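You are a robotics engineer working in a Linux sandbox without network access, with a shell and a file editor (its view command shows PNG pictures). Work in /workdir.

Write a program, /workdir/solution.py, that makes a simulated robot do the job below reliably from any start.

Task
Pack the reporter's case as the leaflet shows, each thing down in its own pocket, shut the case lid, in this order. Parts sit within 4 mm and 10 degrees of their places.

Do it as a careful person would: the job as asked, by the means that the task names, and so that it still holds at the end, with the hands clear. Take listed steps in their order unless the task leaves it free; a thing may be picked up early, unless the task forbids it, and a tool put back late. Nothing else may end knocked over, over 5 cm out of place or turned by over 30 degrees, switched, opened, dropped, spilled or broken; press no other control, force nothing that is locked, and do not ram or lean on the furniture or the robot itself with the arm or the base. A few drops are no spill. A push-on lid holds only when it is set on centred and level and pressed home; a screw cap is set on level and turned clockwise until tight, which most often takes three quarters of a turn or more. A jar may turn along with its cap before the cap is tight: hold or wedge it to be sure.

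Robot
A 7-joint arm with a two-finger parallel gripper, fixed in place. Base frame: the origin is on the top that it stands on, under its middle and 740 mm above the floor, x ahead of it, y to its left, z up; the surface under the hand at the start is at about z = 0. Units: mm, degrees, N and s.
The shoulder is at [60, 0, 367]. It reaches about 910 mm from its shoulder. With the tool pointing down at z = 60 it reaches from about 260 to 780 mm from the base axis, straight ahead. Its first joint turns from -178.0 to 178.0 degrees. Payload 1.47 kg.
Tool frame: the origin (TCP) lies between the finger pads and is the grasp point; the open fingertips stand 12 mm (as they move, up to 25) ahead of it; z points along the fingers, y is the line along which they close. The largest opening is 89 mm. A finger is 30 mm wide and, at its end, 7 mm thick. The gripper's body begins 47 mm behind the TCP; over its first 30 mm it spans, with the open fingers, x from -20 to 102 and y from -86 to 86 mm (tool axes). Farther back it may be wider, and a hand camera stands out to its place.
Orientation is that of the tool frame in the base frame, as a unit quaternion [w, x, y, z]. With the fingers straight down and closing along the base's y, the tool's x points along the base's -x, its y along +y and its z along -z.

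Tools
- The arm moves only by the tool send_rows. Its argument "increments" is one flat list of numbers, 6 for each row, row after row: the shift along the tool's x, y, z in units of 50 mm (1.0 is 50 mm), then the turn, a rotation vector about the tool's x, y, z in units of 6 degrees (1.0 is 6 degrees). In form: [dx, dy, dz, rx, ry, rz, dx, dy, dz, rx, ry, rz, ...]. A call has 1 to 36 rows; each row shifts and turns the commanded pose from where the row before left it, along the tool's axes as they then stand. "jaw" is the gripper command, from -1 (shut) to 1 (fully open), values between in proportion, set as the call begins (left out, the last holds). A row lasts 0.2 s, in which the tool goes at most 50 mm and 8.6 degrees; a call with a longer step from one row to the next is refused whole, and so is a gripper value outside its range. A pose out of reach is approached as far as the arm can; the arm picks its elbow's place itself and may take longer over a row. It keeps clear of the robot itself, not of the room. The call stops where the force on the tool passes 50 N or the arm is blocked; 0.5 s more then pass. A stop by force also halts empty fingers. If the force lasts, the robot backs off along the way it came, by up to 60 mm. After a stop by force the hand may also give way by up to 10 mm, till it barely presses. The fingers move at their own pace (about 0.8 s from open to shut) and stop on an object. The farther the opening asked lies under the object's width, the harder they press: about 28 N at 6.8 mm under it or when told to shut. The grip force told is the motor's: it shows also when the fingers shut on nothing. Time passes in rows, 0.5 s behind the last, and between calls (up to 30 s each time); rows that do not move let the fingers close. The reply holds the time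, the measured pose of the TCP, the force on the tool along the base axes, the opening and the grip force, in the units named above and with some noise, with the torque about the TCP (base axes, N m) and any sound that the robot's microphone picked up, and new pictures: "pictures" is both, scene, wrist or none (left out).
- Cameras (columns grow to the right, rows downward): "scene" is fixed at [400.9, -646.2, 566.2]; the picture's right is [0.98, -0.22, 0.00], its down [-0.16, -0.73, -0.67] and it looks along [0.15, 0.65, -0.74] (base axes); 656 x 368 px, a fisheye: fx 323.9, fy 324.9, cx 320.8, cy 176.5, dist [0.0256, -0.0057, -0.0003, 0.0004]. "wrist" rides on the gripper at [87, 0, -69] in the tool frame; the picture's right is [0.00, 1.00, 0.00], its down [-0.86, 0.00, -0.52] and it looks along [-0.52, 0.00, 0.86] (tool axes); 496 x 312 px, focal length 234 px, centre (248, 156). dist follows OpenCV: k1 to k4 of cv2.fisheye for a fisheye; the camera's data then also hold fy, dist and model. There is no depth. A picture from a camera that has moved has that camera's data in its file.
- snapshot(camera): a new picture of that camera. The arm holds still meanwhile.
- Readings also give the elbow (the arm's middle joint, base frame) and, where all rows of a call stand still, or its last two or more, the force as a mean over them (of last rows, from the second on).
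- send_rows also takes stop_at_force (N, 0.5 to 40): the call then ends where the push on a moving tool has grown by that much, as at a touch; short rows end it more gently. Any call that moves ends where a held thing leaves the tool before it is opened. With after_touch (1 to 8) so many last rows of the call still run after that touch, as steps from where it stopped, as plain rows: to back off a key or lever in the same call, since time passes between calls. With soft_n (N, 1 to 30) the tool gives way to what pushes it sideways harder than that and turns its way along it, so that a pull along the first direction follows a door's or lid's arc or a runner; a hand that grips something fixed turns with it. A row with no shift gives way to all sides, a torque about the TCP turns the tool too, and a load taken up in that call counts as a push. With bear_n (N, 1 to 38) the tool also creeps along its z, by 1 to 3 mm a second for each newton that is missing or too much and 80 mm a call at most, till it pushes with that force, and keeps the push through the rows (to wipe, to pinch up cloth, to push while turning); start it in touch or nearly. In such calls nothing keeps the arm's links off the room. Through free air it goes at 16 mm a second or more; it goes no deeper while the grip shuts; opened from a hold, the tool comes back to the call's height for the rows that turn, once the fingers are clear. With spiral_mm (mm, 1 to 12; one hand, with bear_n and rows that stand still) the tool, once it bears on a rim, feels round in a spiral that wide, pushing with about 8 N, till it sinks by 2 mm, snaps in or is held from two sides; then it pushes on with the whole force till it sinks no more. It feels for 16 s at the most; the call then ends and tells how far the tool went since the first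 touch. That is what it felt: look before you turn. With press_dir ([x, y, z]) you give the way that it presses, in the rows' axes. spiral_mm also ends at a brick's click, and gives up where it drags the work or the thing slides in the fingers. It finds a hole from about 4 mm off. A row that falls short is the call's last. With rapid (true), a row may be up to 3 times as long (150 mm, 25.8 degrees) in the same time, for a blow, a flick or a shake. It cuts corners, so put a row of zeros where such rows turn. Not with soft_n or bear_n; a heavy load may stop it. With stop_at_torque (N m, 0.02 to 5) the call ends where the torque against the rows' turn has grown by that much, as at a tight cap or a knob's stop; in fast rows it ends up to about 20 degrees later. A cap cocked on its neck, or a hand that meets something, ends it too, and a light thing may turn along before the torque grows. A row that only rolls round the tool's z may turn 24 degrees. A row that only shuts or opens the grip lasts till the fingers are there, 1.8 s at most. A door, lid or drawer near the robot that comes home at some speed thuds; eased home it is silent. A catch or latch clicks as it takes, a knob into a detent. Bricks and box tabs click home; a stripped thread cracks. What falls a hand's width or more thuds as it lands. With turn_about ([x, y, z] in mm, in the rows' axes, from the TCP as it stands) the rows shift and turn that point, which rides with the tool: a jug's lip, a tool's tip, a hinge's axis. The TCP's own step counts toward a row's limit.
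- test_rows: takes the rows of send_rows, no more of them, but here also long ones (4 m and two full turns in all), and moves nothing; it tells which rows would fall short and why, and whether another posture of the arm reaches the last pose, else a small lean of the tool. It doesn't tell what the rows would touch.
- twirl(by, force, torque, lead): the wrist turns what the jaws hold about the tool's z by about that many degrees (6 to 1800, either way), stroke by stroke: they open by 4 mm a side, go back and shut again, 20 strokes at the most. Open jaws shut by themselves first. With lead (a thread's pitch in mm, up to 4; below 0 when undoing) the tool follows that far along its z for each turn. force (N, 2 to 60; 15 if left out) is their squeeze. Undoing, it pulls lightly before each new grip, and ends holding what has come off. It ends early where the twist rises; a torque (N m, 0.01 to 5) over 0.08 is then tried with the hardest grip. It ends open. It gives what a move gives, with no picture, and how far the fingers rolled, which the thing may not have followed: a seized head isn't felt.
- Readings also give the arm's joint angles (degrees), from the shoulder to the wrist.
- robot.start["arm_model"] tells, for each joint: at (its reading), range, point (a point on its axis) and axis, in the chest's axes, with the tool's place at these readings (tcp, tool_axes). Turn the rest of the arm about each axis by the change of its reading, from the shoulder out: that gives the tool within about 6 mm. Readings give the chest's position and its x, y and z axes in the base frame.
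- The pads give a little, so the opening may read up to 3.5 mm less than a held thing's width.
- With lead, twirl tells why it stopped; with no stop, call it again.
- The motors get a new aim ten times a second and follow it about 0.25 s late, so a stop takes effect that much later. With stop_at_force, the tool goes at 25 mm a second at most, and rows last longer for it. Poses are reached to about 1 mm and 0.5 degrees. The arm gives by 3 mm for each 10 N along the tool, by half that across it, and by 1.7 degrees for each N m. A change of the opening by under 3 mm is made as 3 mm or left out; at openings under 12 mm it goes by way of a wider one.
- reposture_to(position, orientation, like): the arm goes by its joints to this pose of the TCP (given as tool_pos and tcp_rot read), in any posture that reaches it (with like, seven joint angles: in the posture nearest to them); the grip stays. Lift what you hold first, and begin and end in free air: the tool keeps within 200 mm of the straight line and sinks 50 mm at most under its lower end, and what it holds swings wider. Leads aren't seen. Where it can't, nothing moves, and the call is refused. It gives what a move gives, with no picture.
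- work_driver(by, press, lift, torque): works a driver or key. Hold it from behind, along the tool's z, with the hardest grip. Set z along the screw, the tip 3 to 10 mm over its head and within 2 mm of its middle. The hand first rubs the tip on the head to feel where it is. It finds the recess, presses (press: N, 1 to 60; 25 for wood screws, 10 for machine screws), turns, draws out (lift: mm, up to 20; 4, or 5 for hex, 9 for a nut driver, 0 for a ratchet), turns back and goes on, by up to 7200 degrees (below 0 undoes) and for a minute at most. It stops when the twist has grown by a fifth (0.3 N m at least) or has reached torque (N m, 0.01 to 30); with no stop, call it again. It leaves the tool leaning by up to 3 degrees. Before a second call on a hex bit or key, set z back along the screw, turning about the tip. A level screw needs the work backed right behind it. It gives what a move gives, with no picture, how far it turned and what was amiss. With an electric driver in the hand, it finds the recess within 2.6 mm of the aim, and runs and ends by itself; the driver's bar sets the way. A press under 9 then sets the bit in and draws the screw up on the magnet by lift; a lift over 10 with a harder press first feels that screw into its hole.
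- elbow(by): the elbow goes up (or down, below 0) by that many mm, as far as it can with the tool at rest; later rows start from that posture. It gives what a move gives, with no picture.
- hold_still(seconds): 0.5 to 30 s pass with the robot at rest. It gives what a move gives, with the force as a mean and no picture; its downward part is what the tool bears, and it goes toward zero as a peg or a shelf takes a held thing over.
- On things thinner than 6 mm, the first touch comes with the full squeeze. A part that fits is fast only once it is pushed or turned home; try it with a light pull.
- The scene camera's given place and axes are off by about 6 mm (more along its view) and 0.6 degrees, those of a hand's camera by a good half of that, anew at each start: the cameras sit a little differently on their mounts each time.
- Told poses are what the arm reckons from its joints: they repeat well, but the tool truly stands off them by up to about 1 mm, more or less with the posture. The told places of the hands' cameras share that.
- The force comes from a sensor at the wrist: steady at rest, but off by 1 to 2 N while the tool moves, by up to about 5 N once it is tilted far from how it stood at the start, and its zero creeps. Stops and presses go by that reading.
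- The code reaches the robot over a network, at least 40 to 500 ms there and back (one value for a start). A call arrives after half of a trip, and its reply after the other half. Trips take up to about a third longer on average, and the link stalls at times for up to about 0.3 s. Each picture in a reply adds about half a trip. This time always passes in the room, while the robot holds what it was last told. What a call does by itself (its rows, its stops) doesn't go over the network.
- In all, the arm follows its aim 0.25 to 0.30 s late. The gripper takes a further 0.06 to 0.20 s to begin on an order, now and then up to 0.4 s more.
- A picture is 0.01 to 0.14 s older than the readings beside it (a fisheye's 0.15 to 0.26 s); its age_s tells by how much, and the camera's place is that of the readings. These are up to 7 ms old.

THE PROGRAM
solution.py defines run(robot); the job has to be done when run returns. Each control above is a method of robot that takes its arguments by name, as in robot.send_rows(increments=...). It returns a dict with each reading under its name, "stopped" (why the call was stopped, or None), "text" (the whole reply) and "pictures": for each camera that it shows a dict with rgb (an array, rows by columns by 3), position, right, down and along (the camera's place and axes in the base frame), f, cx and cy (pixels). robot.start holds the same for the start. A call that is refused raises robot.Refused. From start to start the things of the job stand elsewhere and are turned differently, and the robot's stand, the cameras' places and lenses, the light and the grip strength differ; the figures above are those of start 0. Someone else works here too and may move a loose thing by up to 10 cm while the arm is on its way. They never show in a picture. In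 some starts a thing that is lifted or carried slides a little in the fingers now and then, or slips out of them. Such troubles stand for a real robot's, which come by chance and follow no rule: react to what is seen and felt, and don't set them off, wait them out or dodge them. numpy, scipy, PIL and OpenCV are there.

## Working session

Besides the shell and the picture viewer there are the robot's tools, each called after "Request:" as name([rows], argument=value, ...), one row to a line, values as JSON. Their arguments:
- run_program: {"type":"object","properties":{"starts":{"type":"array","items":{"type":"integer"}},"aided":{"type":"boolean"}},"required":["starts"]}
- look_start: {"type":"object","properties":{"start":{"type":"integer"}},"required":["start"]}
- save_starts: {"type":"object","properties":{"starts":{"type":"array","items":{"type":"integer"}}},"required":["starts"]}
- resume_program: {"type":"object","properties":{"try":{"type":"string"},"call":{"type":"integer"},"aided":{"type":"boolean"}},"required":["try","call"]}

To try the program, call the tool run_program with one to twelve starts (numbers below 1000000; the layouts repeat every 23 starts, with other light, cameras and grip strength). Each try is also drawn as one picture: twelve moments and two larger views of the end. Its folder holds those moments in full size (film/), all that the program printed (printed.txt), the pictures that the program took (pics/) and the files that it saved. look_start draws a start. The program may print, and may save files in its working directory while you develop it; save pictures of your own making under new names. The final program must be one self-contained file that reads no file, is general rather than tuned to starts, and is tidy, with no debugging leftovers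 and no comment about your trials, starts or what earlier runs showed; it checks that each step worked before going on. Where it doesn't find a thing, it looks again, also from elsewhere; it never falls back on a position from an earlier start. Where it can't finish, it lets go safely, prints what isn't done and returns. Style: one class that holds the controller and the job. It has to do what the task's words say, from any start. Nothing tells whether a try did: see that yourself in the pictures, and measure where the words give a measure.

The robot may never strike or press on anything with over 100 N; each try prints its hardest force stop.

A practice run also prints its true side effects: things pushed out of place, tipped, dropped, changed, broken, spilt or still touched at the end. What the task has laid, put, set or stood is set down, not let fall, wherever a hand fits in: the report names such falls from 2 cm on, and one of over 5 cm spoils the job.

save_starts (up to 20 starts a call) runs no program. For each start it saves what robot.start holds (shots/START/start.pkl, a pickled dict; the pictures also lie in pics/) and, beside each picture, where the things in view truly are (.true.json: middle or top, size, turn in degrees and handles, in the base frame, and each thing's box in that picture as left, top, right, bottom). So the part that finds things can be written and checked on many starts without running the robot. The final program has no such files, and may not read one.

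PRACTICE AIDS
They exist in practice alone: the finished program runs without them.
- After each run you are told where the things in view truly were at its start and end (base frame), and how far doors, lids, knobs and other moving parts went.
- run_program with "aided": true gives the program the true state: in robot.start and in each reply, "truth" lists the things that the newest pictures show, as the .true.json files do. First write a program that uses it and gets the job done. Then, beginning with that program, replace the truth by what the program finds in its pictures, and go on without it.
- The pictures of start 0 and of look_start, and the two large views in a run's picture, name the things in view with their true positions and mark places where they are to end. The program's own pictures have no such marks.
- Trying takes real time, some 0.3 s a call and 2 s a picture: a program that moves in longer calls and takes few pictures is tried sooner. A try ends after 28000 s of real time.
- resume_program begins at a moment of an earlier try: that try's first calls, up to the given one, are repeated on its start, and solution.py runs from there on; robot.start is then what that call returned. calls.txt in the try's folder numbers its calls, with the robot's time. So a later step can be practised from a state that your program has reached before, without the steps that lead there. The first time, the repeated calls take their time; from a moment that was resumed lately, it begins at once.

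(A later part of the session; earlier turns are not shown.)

Request:
run_program(starts=[80,81,82,83,84,85,86,87,88,89,90,91])

```text
start 80: the program ran to its end; ended at 1011 s after 415 calls; force stops 0; side effects: none; picture: runs/044_start80/film.png
truly, at the start (base frame, mm): field recorder middle [820.0, -80.0, 25.0], turned -26.0 degrees; interview microphone middle [736.0, -133.0, 20.0], turned -43.0 degrees; teal battery pack middle [689.0, -157.0, 25.0], turned 141.0 degrees; green spare cell middle [590.0, -171.0, 35.0], turned 8.0 degrees; green spare cell middle [626.0, -30.0, 35.0], turned 65.0 degrees; green spare cell middle [612.0, -69.0, 35.0], turned 160.0 degrees; barrel adaptor middle [223.0, 340.0, 36.0], turned -6.0 degrees; barrel adaptor middle [333.0, 203.0, 36.0], turned 91.0 degrees; barrel adaptor middle [392.0, 264.0, 36.0], turned -46.0 degrees; red card wallet middle [352.0, 409.0, 31.0], turned 65.0 degrees; blue card wallet middle [175.0, 246.0, 31.0], turned -121.0 degrees; white card wallet middle [142.0, 285.0, 31.0], turned -140.0 degrees; gaffer tape roll middle [268.0, 410.0, 23.0], turned -165.0 degrees; purple earphone pod middle [281.0, 285.0, 23.0], turned -121.0 degrees; yellow wind muff middle [359.0, 338.0, 33.0], turned 63.0 degrees; news cube middle [306.0, 479.0, 23.0], turned 71.0 degrees
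truly, at the end (base frame, mm): case lid middle [480.0, 77.0, 74.0], turned to -0.0 degrees (shut 0.0, open 105.0); orange reporter case middle [491.0, 87.0, 30.0], turned 135.0 degrees; grey parts board middle [474.0, 71.0, 14.0], turned 135.0 degrees
truly, parts that move: case lid turns from 0 (shut) to 105 (open) degrees: 105 at the start, -0 to 105 on the way, -0 at the end
Looking again for the recorder.
The case is packed and shut.

start 81: the program ran to its end; ended at 859 s after 358 calls; force stops 0; side effects: none; picture: runs/044_start81/film.png
truly, at the start (base frame, mm): field recorder middle [710.0, 519.0, 25.0], turned 72.0 degrees; interview microphone middle [620.0, 329.0, 26.0], turned -180.0 degrees; teal battery pack middle [704.0, 418.0, 25.0], turned 20.0 degrees; green spare cell middle [553.0, 409.0, 35.0], turned -25.0 degrees; green spare cell middle [601.0, 229.0, 35.0], turned 92.0 degrees; green spare cell middle [514.0, 365.0, 35.0], turned -134.0 degrees; barrel adaptor middle [0.0, 406.0, 36.0], turned -107.0 degrees; barrel adaptor middle [-48.0, 316.0, 36.0], turned 130.0 degrees; barrel adaptor middle [52.0, 294.0, 36.0], turned 22.0 degrees; red card wallet middle [6.0, 303.0, 31.0], turned -99.0 degrees; blue card wallet middle [-33.0, 473.0, 31.0], turned 156.0 degrees; white card wallet middle [11.0, 502.0, 31.0], turned -81.0 degrees; gaffer tape roll middle [109.0, 435.0, 23.0], turned 43.0 degrees; purple earphone pod middle [140.0, 500.0, 23.0], turned 89.0 degrees; yellow wind muff middle [74.0, 528.0, 33.0], turned -9.0 degrees; news cube middle [-54.0, 390.0, 27.0], turned -76.0 degrees
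truly, at the end (base frame, mm): case lid middle [335.0, 393.0, 74.0], turned to -0.0 degrees (shut 0.0, open 105.0); orange reporter case middle [335.0, 408.0, 30.0], turned 180.0 degrees; grey parts board middle [335.0, 385.0, 14.0], turned -180.0 degrees
truly, parts that move: case lid turns from 0 (shut) to 105 (open) degrees: -0 at the start, -0 to -0 on the way, -0 at the end
Looking again for the muff.
The case is packed and shut.

start 82: the program ran to its end; ended at 758 s after 373 calls; force stops 0; side effects: none; picture: runs/044_start82/film.png
truly, at the start (base frame, mm): field recorder middle [746.0, 21.0, 25.0], turned 174.0 degrees; interview microphone middle [671.0, -135.0, 26.0], turned 135.0 degrees; teal battery pack middle [727.0, -106.0, 25.0], turned -67.0 degrees; green spare cell middle [690.0, -35.0, 35.0], turned 177.0 degrees; green spare cell middle [557.0, -184.0, 25.0], turned -117.0 degrees; barrel adaptor middle [299.0, 193.0, 36.0], turned -91.0 degrees; barrel adaptor middle [226.0, 219.0, 40.0], turned 135.0 degrees; barrel adaptor middle [332.0, 320.0, 36.0], turned 55.0 degrees; red card wallet middle [372.0, 380.0, 31.0], turned -92.0 degrees; blue card wallet middle [225.0, 269.0, 36.0], turned -47.0 degrees; white card wallet middle [276.0, 400.0, 31.0], turned -93.0 degrees; gaffer tape roll middle [361.0, 268.0, 23.0], turned -114.0 degrees; purple earphone pod middle [226.0, 372.0, 23.0], turned -151.0 degrees; yellow wind muff middle [457.0, 344.0, 33.0], turned 98.0 degrees; news cube middle [170.0, 327.0, 27.0], turned 104.0 degrees; case lid middle [407.0, 5.0, 142.0], turned to 105.0 degrees (shut 0.0, open 105.0)
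truly, at the end (base frame, mm): case lid middle [515.0, 112.0, 74.0], turned to -0.0 degrees (shut 0.0, open 105.0); orange reporter case middle [526.0, 123.0, 30.0], turned 135.0 degrees; grey parts board middle [509.0, 106.0, 14.0], turned 135.0 degrees
truly, parts that move: case lid turns from 0 (shut) to 105 (open) degrees: 105 at the start, -0 to 105 on the way, -0 at the end
The case is packed and shut.

start 83: the program ran to its end; ended at 682 s after 314 calls; force stops 0; side effects: none; picture: runs/044_start83/film.png
truly, at the start (base frame, mm): field recorder middle [804.0, -101.0, 24.0], turned -156.0 degrees; interview microphone middle [636.0, -100.0, 26.0], turned 135.0 degrees; teal battery pack middle [672.0, -10.0, 25.0], turned 135.0 degrees; green spare cell middle [596.0, -204.0, 35.0], turned -175.0 degrees; green spare cell middle [617.0, -12.0, 35.0], turned 118.0 degrees; green spare cell middle [731.0, -66.0, 35.0], turned 112.0 degrees; barrel adaptor middle [206.0, 284.0, 36.0], turned -170.0 degrees; barrel adaptor middle [257.0, 450.0, 36.0], turned 160.0 degrees; barrel adaptor middle [155.0, 290.0, 40.0], turned 135.0 degrees; red card wallet middle [324.0, 511.0, 31.0], turned -139.0 degrees; blue card wallet middle [296.0, 473.0, 31.0], turned -172.0 degrees; white card wallet middle [423.0, 353.0, 31.0], turned 166.0 degrees; gaffer tape roll middle [166.0, 368.0, 23.0], turned 57.0 degrees; purple earphone pod middle [299.0, 374.0, 23.0], turned -84.0 degrees; yellow wind muff middle [330.0, 287.0, 33.0], turned 87.0 degrees; news cube middle [347.0, 443.0, 27.0], turned -148.0 degrees
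truly, at the end (base frame, mm): case lid middle [479.0, 147.0, 74.0], turned to -0.0 degrees (shut 0.0, open 105.0); orange reporter case middle [490.0, 158.0, 30.0], turned 135.0 degrees; grey parts board middle [474.0, 142.0, 14.0], turned 135.0 degrees
truly, parts that move: case lid turns from 0 (shut) to 105 (open) degrees: -0 at the start, -0 to -0 on the way, -0 at the end
The case is packed and shut.

start 84: the program ran to its end; ended at 832 s after 353 calls; force stops 0; side effects: none; picture: runs/044_start84/film.png
truly, at the start (base frame, mm): field recorder middle [809.0, 2.0, 25.0], turned -12.0 degrees; interview microphone middle [636.0, -100.0, 26.0], turned 135.0 degrees; teal battery pack middle [692.0, -84.0, 25.0], turned 130.0 degrees; green spare cell middle [585.0, -102.0, 35.0], turned -95.0 degrees; green spare cell middle [645.0, 60.0, 35.0], turned 140.0 degrees; green spare cell middle [501.0, -152.0, 7.0], turned -45.0 degrees; green spare cell middle [486.0, -92.0, 35.0], turned -18.0 degrees; barrel adaptor middle [226.0, 219.0, 40.0], turned 135.0 degrees; barrel adaptor middle [225.0, 376.0, 36.0], turned -131.0 degrees; barrel adaptor middle [414.0, 357.0, 36.0], turned -116.0 degrees; red card wallet middle [245.0, 255.0, 31.0], turned -138.0 degrees; blue card wallet middle [220.0, 434.0, 31.0], turned 163.0 degrees; white card wallet middle [382.0, 384.0, 31.0], turned -59.0 degrees; gaffer tape roll middle [334.0, 301.0, 23.0], turned 13.0 degrees; purple earphone pod middle [272.0, 393.0, 23.0], turned 135.0 degrees; yellow wind muff middle [318.0, 427.0, 33.0], turned 138.0 degrees
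truly, at the end (base frame, mm): case lid middle [479.0, 147.0, 74.0], turned to -0.0 degrees (shut 0.0, open 105.0); orange reporter case middle [490.0, 158.0, 30.0], turned 135.0 degrees; grey parts board middle [474.0, 142.0, 14.0], turned 135.0 degrees
truly, parts that move: case lid turns from 0 (shut) to 105 (open) degrees: 105 at the start, -0 to 105 on the way, -0 at the end
The case is packed and shut.

start 85: the program ran to its end; ended at 1033 s after 449 calls; force stops 0; side effects: none; picture: runs/044_start85/film.png
truly, at the start (base frame, mm): field recorder middle [734.0, 48.0, 25.0], turned -28.0 degrees; interview microphone middle [636.0, -100.0, 26.0], turned 135.0 degrees; teal battery pack middle [745.0, -83.0, 25.0], turned -62.0 degrees; green spare cell middle [523.0, -128.0, 35.0], turned 92.0 degrees; green spare cell middle [607.0, -127.0, 35.0], turned -59.0 degrees; green spare cell middle [488.0, -95.0, 35.0], turned 168.0 degrees; green spare cell middle [609.0, -197.0, 35.0], turned 82.0 degrees; barrel adaptor middle [144.0, 356.0, 36.0], turned -107.0 degrees; barrel adaptor middle [184.0, 375.0, 36.0], turned 4.0 degrees; barrel adaptor middle [129.0, 318.0, 36.0], turned -126.0 degrees; red card wallet middle [329.0, 265.0, 31.0], turned -20.0 degrees; blue card wallet middle [187.0, 307.0, 31.0], turned -135.0 degrees; white card wallet middle [515.0, 358.0, 6.0], turned -134.0 degrees; gaffer tape roll middle [267.0, 446.0, 23.0], turned -156.0 degrees; purple earphone pod middle [293.0, 365.0, 23.0], turned -121.0 degrees; yellow wind muff middle [411.0, 365.0, 33.0], turned -40.0 degrees
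truly, at the end (base frame, mm): case lid middle [479.0, 147.0, 74.0], turned to -0.0 degrees (shut 0.0, open 105.0); orange reporter case middle [490.0, 158.0, 30.0], turned 135.0 degrees; grey parts board middle [474.0, 142.0, 14.0], turned 135.0 degrees
truly, parts that move: case lid turns from 0 (shut) to 105 (open) degrees: 105 at the start, -0 to 105 on the way, -0 at the end
Looking again for the blue wallet.
Looking again for the muff.
The case is packed and shut.

start 86: the program ran to its end; ended at 734 s after 325 calls; force stops 0; side effects: none; picture: runs/044_start86/film.png
truly, at the start (base frame, mm): interview microphone middle [329.0, -520.0, 26.0], turned 90.0 degrees; teal battery pack middle [405.0, -525.0, 25.0], turned 90.0 degrees; green spare cell middle [391.0, -450.0, 35.0], turned 116.0 degrees; green spare cell middle [280.0, -420.0, 35.0], turned 44.0 degrees; green spare cell middle [230.0, -410.0, 35.0], turned -8.0 degrees; barrel adaptor middle [362.0, 134.0, 36.0], turned -130.0 degrees; barrel adaptor middle [480.0, -54.0, 36.0], turned 113.0 degrees; barrel adaptor middle [301.0, 98.0, 36.0], turned -28.0 degrees; red card wallet middle [305.0, 56.0, 31.0], turned 2.0 degrees; blue card wallet middle [291.0, -46.0, 31.0], turned 100.0 degrees; white card wallet middle [391.0, 32.0, 31.0], turned -10.0 degrees; gaffer tape roll middle [512.0, 175.0, 19.0], turned -47.0 degrees; purple earphone pod middle [466.0, 40.0, 23.0], turned -150.0 degrees; yellow wind muff middle [535.0, -7.0, 33.0], turned 122.0 degrees; news cube middle [542.0, 64.0, 27.0], turned -53.0 degrees; case lid middle [241.0, -235.0, 142.0], turned to 105.0 degrees (shut 0.0, open 105.0)
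truly, at the end (base frame, mm): case lid middle [393.0, -235.0, 74.0], turned to -0.0 degrees (shut 0.0, open 105.0); orange reporter case middle [408.0, -235.0, 30.0], turned 90.0 degrees; grey parts board middle [385.0, -235.0, 14.0], turned 90.0 degrees
truly, parts that move: case lid turns from 0 (shut) to 105 (open) degrees: 105 at the start, -0 to 105 on the way, -0 at the end
The case is packed and shut.

start 87: the program ran to its end; ended at 941 s after 433 calls; force stops 0; side effects: none; picture: runs/044_start87/film.png
truly, at the start (base frame, mm): field recorder middle [513.0, -565.0, 25.0], turned 106.0 degrees; interview microphone middle [329.0, -520.0, 26.0], turned 90.0 degrees; teal battery pack middle [399.0, -540.0, 25.0], turned 114.0 degrees; green spare cell middle [453.0, -427.0, 35.0], turned 129.0 degrees; barrel adaptor middle [305.0, 1.0, 36.0], turned -38.0 degrees; barrel adaptor middle [423.0, 101.0, 36.0], turned 110.0 degrees; barrel adaptor middle [378.0, 37.0, 36.0], turned -167.0 degrees; red card wallet middle [493.0, 201.0, 6.0], turned 102.0 degrees; blue card wallet middle [382.0, 91.0, 31.0], turned 81.0 degrees; white card wallet middle [425.0, 154.0, 31.0], turned -139.0 degrees; gaffer tape roll middle [465.0, -6.0, 23.0], turned -40.0 degrees; purple earphone pod middle [326.0, 173.0, 20.0], turned -149.0 degrees; yellow wind muff middle [544.0, -6.0, 33.0], turned 102.0 degrees; news cube middle [495.0, 105.0, 27.0], turned 90.0 degrees; case lid middle [241.0, -235.0, 142.0], turned to 105.0 degrees (shut 0.0, open 105.0); orange reporter case middle [408.0, -235.0, 30.0], turned 90.0 degrees
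truly, at the end (base frame, mm): case lid middle [393.0, -235.0, 74.0], turned to -0.0 degrees (shut 0.0, open 105.0); orange reporter case middle [408.0, -235.0, 30.0], turned 90.0 degrees; grey parts board middle [385.0, -235.0, 14.0], turned 90.0 degrees
truly, parts that move: case lid turns from 0 (shut) to 105 (open) degrees: 105 at the start, -0 to 105 on the way, -0 at the end
The cell has slipped out of the fingers.
Looking again for the cell.
Looking again for the cube.
The case is packed and shut.

start 88: the program ran to its end; ended at 865 s after 362 calls; force stops 0; side effects: none; picture: runs/044_start88/film.png
truly, at the start (base frame, mm): field recorder middle [807.0, -70.0, 25.0], turned -89.0 degrees; interview microphone middle [638.0, -168.0, 26.0], turned 135.0 degrees; teal battery pack middle [695.0, -137.0, 25.0], turned 143.0 degrees; green spare cell middle [586.0, -258.0, 35.0], turned -89.0 degrees; green spare cell middle [547.0, -225.0, 35.0], turned -69.0 degrees; green spare cell middle [607.0, -87.0, 35.0], turned 166.0 degrees; green spare cell middle [627.0, -41.0, 35.0], turned 179.0 degrees; barrel adaptor middle [209.0, 218.0, 36.0], turned 153.0 degrees; barrel adaptor middle [409.0, 275.0, 36.0], turned 46.0 degrees; barrel adaptor middle [194.0, 400.0, 9.0], turned -134.0 degrees; red card wallet middle [303.0, 450.0, 31.0], turned -92.0 degrees; blue card wallet middle [270.0, 301.0, 31.0], turned -35.0 degrees; white card wallet middle [379.0, 386.0, 31.0], turned -102.0 degrees; gaffer tape roll middle [343.0, 251.0, 23.0], turned 135.0 degrees; purple earphone pod middle [312.0, 344.0, 23.0], turned -84.0 degrees; yellow wind muff middle [382.0, 318.0, 33.0], turned 135.0 degrees
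truly, at the end (base frame, mm): case lid middle [480.0, 77.0, 74.0], turned to -0.0 degrees (shut 0.0, open 105.0); orange reporter case middle [491.0, 87.0, 30.0], turned 135.0 degrees; grey parts board middle [474.0, 71.0, 14.0], turned 135.0 degrees
truly, parts that move: case lid turns from 0 (shut) to 105 (open) degrees: -0 at the start, -0 to -0 on the way, -0 at the end
The recorder has slipped out of the fingers.
Looking again for the recorder.
The case is packed and shut.

start 89: the program ran to its end; ended at 929 s after 409 calls; force stops 0; side effects: none; picture: runs/044_start89/film.png
truly, at the start (base frame, mm): field recorder middle [787.0, 65.0, 24.0], turned 138.0 degrees; interview microphone middle [636.0, -100.0, 26.0], turned 135.0 degrees; teal battery pack middle [742.0, -46.0, 25.0], turned 84.0 degrees; green spare cell middle [689.0, -102.0, 35.0], turned 6.0 degrees; green spare cell middle [596.0, -10.0, 35.0], turned 59.0 degrees; green spare cell middle [635.0, -147.0, 35.0], turned 21.0 degrees; barrel adaptor middle [390.0, 361.0, 36.0], turned 31.0 degrees; barrel adaptor middle [281.0, 224.0, 36.0], turned 155.0 degrees; barrel adaptor middle [146.0, 333.0, 36.0], turned 112.0 degrees; red card wallet middle [173.0, 452.0, 6.0], turned 33.0 degrees; blue card wallet middle [317.0, 400.0, 31.0], turned -91.0 degrees; white card wallet middle [339.0, 265.0, 31.0], turned -42.0 degrees; gaffer tape roll middle [415.0, 418.0, 23.0], turned 63.0 degrees; purple earphone pod middle [248.0, 384.0, 23.0], turned -27.0 degrees; yellow wind muff middle [320.0, 475.0, 33.0], turned -44.0 degrees; news cube middle [250.0, 503.0, 24.0], turned 8.0 degrees
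truly, at the end (base frame, mm): case lid middle [479.0, 147.0, 74.0], turned to -0.0 degrees (shut 0.0, open 105.0); orange reporter case middle [490.0, 158.0, 30.0], turned 135.0 degrees; grey parts board middle [474.0, 142.0, 14.0], turned 135.0 degrees
truly, parts that move: case lid turns from 0 (shut) to 105 (open) degrees: -0 at the start, -0 to -0 on the way, -0 at the end
Looking again for the battery.
Looking again for the recorder.
Looking again for the red wallet.
The case is packed and shut.

start 90: the program ran to its end; ended at 656 s after 337 calls; force stops 0; side effects: none; picture: runs/044_start90/film.png
truly, at the start (base frame, mm): field recorder middle [514.0, -612.0, 25.0], turned -73.0 degrees; interview microphone middle [329.0, -520.0, 26.0], turned 90.0 degrees; teal battery pack middle [405.0, -525.0, 25.0], turned 90.0 degrees; green spare cell middle [239.0, -435.0, 35.0], turned 17.0 degrees; green spare cell middle [366.0, -568.0, 35.0], turned 132.0 degrees; green spare cell middle [448.0, -428.0, 35.0], turned -46.0 degrees; green spare cell middle [415.0, -413.0, 35.0], turned -45.0 degrees; barrel adaptor middle [301.0, -1.0, 36.0], turned 135.0 degrees; barrel adaptor middle [536.0, 199.0, 10.0], turned 180.0 degrees; barrel adaptor middle [387.0, 33.0, 36.0], turned 114.0 degrees; red card wallet middle [307.0, 53.0, 31.0], turned -7.0 degrees; blue card wallet middle [489.0, -26.0, 31.0], turned -33.0 degrees; white card wallet middle [405.0, -46.0, 31.0], turned 89.0 degrees; gaffer tape roll middle [378.0, 147.0, 23.0], turned 179.0 degrees; purple earphone pod middle [451.0, 116.0, 23.0], turned -65.0 degrees; yellow wind muff middle [318.0, 143.0, 33.0], turned -163.0 degrees
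truly, at the end (base frame, mm): case lid middle [393.0, -235.0, 74.0], turned to -0.0 degrees (shut 0.0, open 105.0); orange reporter case middle [408.0, -235.0, 30.0], turned 90.0 degrees; grey parts board middle [385.0, -235.0, 14.0], turned 90.0 degrees
truly, parts that move: case lid turns from 0 (shut) to 105 (open) degrees: -0 at the start, -0 to -0 on the way, -0 at the end
The case is packed and shut.

start 91: the program ran to its end; ended at 864 s after 405 calls; force stops 0; side effects: none; picture: runs/044_start91/film.png
truly, at the start (base frame, mm): field recorder middle [842.0, -50.0, 25.0], turned 37.0 degrees; interview microphone middle [636.0, -100.0, 26.0], turned 135.0 degrees; teal battery pack middle [721.0, -2.0, 25.0], turned 2.0 degrees; green spare cell middle [561.0, -160.0, 35.0], turned -83.0 degrees; green spare cell middle [590.0, 9.0, 35.0], turned -128.0 degrees; green spare cell middle [749.0, -105.0, 35.0], turned 82.0 degrees; green spare cell middle [592.0, -189.0, 35.0], turned -37.0 degrees; barrel adaptor middle [307.0, 238.0, 36.0], turned 10.0 degrees; barrel adaptor middle [442.0, 382.0, 36.0], turned -147.0 degrees; barrel adaptor middle [270.0, 385.0, 36.0], turned -178.0 degrees; red card wallet middle [171.0, 357.0, 31.0], turned 137.0 degrees; blue card wallet middle [267.0, 180.0, 31.0], turned 28.0 degrees; white card wallet middle [364.0, 349.0, 31.0], turned -146.0 degrees; gaffer tape roll middle [320.0, 325.0, 23.0], turned -26.0 degrees; purple earphone pod middle [298.0, 472.0, 23.0], turned 60.0 degrees; yellow wind muff middle [377.0, 427.0, 33.0], turned 159.0 degrees
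truly, at the end (base frame, mm): case lid middle [479.0, 147.0, 74.0], turned to -0.0 degrees (shut 0.0, open 105.0); orange reporter case middle [490.0, 158.0, 30.0], turned 135.0 degrees; grey parts board middle [474.0, 142.0, 14.0], turned 135.0 degrees
truly, parts that move: case lid turns from 0 (shut) to 105 (open) degrees: -0 at the start, -0 to -0 on the way, -0 at the end
The recorder has slipped out of the fingers.
Looking again for the recorder.
Looking again for the blue wallet.
Looking again for the muff.
The case is packed and shut.
```

```bash
cd /workdir && cmp solution.py final_036.py && echo same && wc -l solution.py && ls runs | tail -20 && cat t_fin.py
```

```text
same
1985 solution.py
039_start75
039_start76
039_start77
039_start78
039_start79
041_start69
042_start69
043_start70
044_start80
044_start81
044_start82
044_start83
044_start84
044_start85
044_start86
044_start87
044_start88
044_start89
044_start90
044_start91
"""t_fin.py RUN.. : measures the packed parts in the last four pictures of final-build runs; saves rectified views"""
from off import *
import sys
from multiprocessing import Pool
cv2.setNumThreads(1)
def one(r):
    p,V=loadpics(r);p.say=lambda *a:0;z=[v.told[2,3] for v in V];k=[i for i in range(20,len(V)-3) if all(abs(a-240)<4 for a in z[i:i+4])][-1];W=V[k:k+4];p.leaflet=p.sheet(p.board@p.shift(-900,-900,0),5)
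    for pk in p.pockets:
        t=Record(kind=pk.kind,pose=p.seat(pk),level=True,pocket=pk,views=[]);pk.thing=t;p.things.append(t)
    rows=[]
    for t in p.things:
        f=p.measure(t.kind,t.pose,W,p.scenery(but=t));po=p.right_way_round(t.kind,f.pose,W)
        rows.append((t.kind,norm((po-t.pose)[:3,3]),min(norm(p.turn_between(w,po)) for w in p.twins(t.kind,t.pose)) if SHAPES[t.kind][0]=='box' else p.angle(po[:3,2],t.pose[:3,2]),f.score))
    a=max(rows,key=lambda q:q[1]);b=max(rows,key=lambda q:q[2]);c=min(rows,key=lambda q:q[3])
    x,y=np.mgrid[-95:105:.45,-165:165:.45];G=p.carry(p.case,np.stack([x,y,0*x+60],-1).reshape(-1,3))
    out=np.zeros((len(G),3),np.uint8);best=np.full(len(G),-9.)
    for v in W:
        u=p.project(v,G);ok=p.in_sight(v,G,p.lid_solids());d=p.eye(v)-G;q=np.where(ok,d[:,2]/norm(d,axis=1),-9)
        im=cv2.remap(v.rgb[:,:,::-1].copy(),u[:,0].reshape(x.shape).astype('f'),u[:,1].reshape(x.shape).astype('f'),cv2.INTER_CUBIC).reshape(-1,3)
        m=q>best;out[m]=im[m];best[m]=q[m]
    out=out.reshape(*x.shape,3).copy();cv2.putText(out,r.split('start')[1],(8,28),0,1,(255,255,255),2)
    return '%s worst off %s %.1f mm, worst turn %s %.1f, lowest match %s %.2f'%(r[5:],a[0],a[1],b[0],b[2],c[0],c[3]),out
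if __name__=='__main__':
    with Pool(2) as P: R=P.map(one,sys.argv[1:],1)
    print('\n'.join(s for s,_ in R))
    mont([i for _,i in R],3,.68,'v/a.png')
```

Request:
save_starts(starts=[80,81,82,83,84,85,86,87,88,89,90,91])

```text
shots/80: start.pkl, pics/000_scene.true.json, pics/000_wrist.true.json
shots/81: start.pkl, pics/000_scene.true.json, pics/000_wrist.true.json
shots/82: start.pkl, pics/000_scene.true.json, pics/000_wrist.true.json
shots/83: start.pkl, pics/000_scene.true.json, pics/000_wrist.true.json
shots/84: start.pkl, pics/000_scene.true.json, pics/000_wrist.true.json
shots/85: start.pkl, pics/000_scene.true.json, pics/000_wrist.true.json
shots/86: start.pkl, pics/000_scene.true.json, pics/000_wrist.true.json
shots/87: start.pkl, pics/000_scene.true.json, pics/000_wrist.true.json
shots/88: start.pkl, pics/000_scene.true.json, pics/000_wrist.true.json
shots/89: start.pkl, pics/000_scene.true.json, pics/000_wrist.true.json
shots/90: start.pkl, pics/000_scene.true.json, pics/000_wrist.true.json
shots/91: start.pkl, pics/000_scene.true.json, pics/000_wrist.true.json
```

```bash
cd /workdir && rm -f v/a.png; OMP_NUM_THREADS=1 python t_fin.py runs/044_start*
```

```text
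044_start80 worst off blue wallet 1.1 mm, worst turn microphone 1.1, lowest match cell 0.33
044_start81 worst off cell 1.6 mm, worst turn red wallet 1.7, lowest match cell 0.40
044_start82 worst off microphone 1.7 mm, worst turn microphone 0.5, lowest match cell 0.53
044_start83 worst off microphone 1.5 mm, worst turn battery 0.9, lowest match cell 0.47
044_start84 worst off muff 1.7 mm, worst turn red wallet 1.1, lowest match cell 0.46
044_start85 worst off recorder 1.0 mm, worst turn red wallet 0.5, lowest match cell 0.41
044_start86 worst off adaptor 1.2 mm, worst turn blue wallet 1.2, lowest match cell 0.44
044_start87 worst off pod 1.3 mm, worst turn red wallet 0.9, lowest match cell 0.53
044_start88 worst off muff 1.1 mm, worst turn microphone 1.3, lowest match cell 0.46
044_start89 worst off microphone 1.8 mm, worst turn red wallet 0.7, lowest match cell 0.46
044_start90 worst off microphone 1.2 mm, worst turn microphone 1.2, lowest match microphone 0.44
044_start91 worst off cell 1.2 mm, worst turn microphone 0.9, lowest match cell 0.52
```

View /workdir/v/a.png

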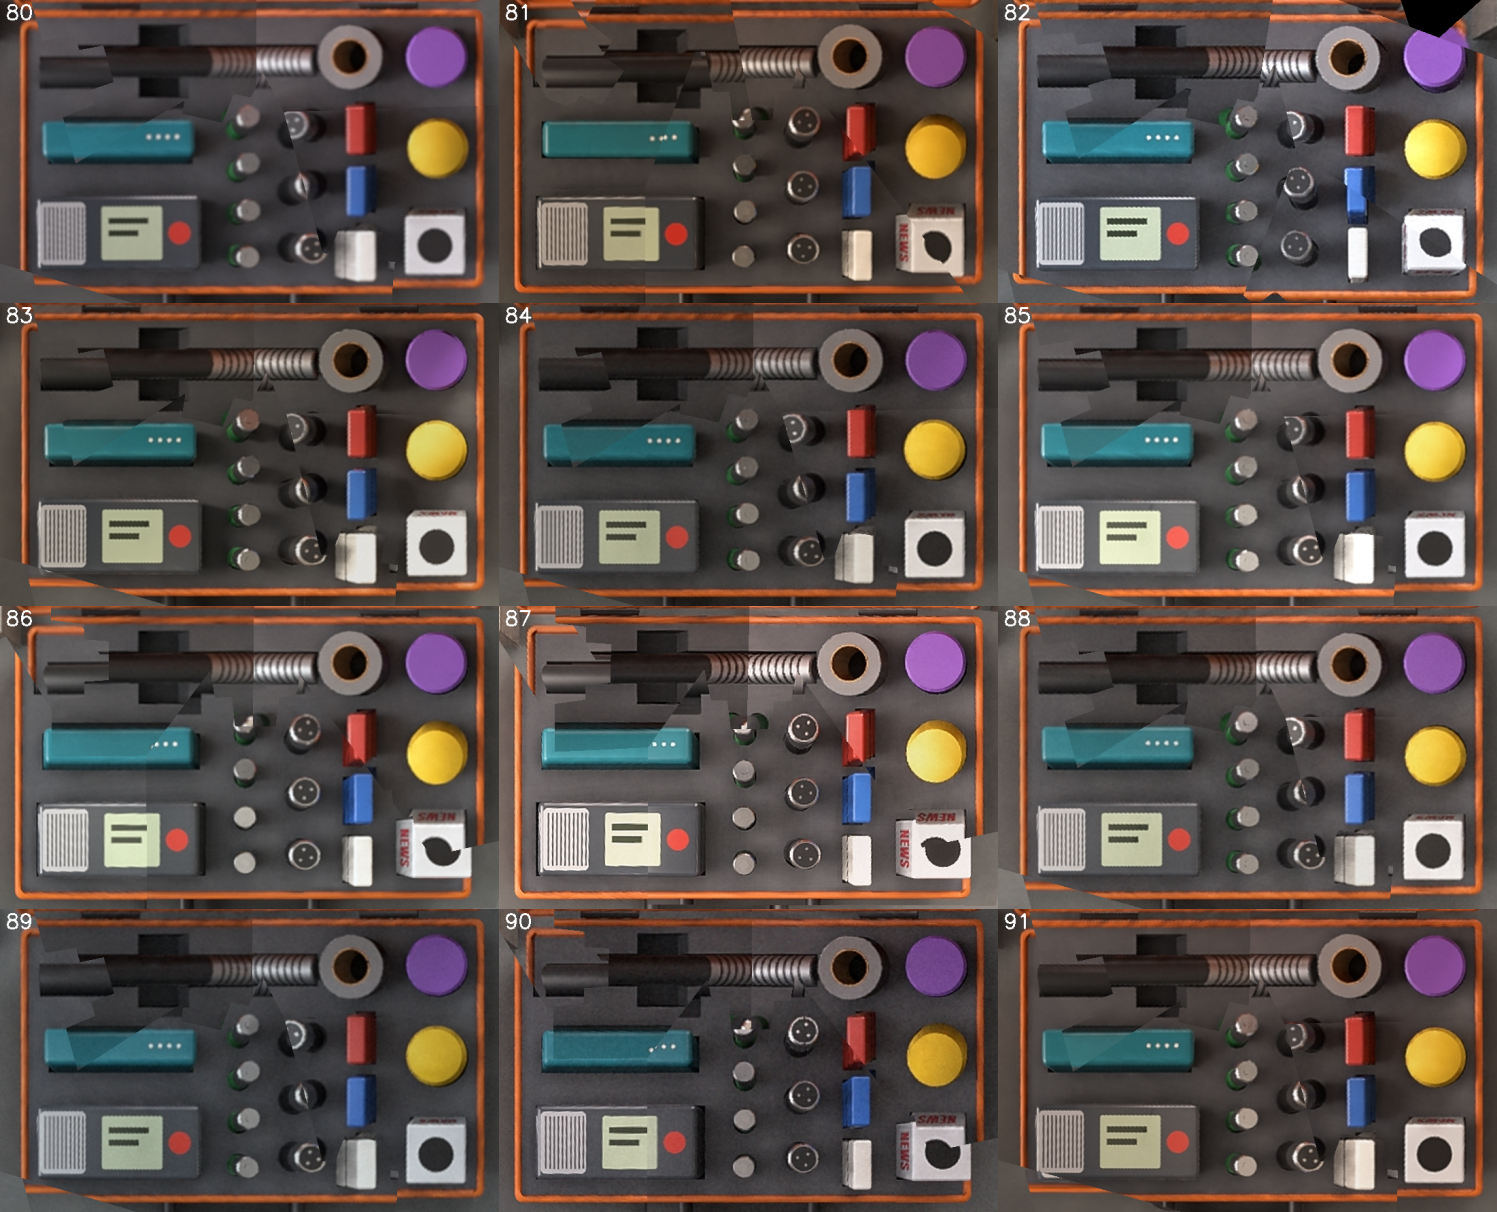

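```bash
cd /workdir && cmp solution.py final_036.py && echo same && grep -nE "open\(|np\.load|imread|imwrite|pickle|truth" solution.py; grep -nE "^(class|def|import|from) " solution.py; for d in runs/044_start*; do echo "$d: $(tail -1 $d/printed.txt)"; done
```

```text
same
6:from functools import lru_cache, partial
7:from itertools import islice, product
8:from types import SimpleNamespace as Record
10:import cv2
11:import numpy as np
12:from numpy.linalg import inv, norm
13:from scipy import ndimage
14:from scipy.spatial.transform import Rotation
86:def ring(radius, z, count=8):
90:def flank(radius, *heights):
159:class CasePacker:
1984:def run(robot):
runs/044_start80: The case is packed and shut.
runs/044_start81: The case is packed and shut.
runs/044_start82: The case is packed and shut.
runs/044_start83: The case is packed and shut.
runs/044_start84: The case is packed and shut.
runs/044_start85: The case is packed and shut.
runs/044_start86: The case is packed and shut.
runs/044_start87: The case is packed and shut.
runs/044_start88: The case is packed and shut.
runs/044_start89: The case is packed and shut.
runs/044_start90: The case is packed and shut.
runs/044_start91: The case is packed and shut.
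```

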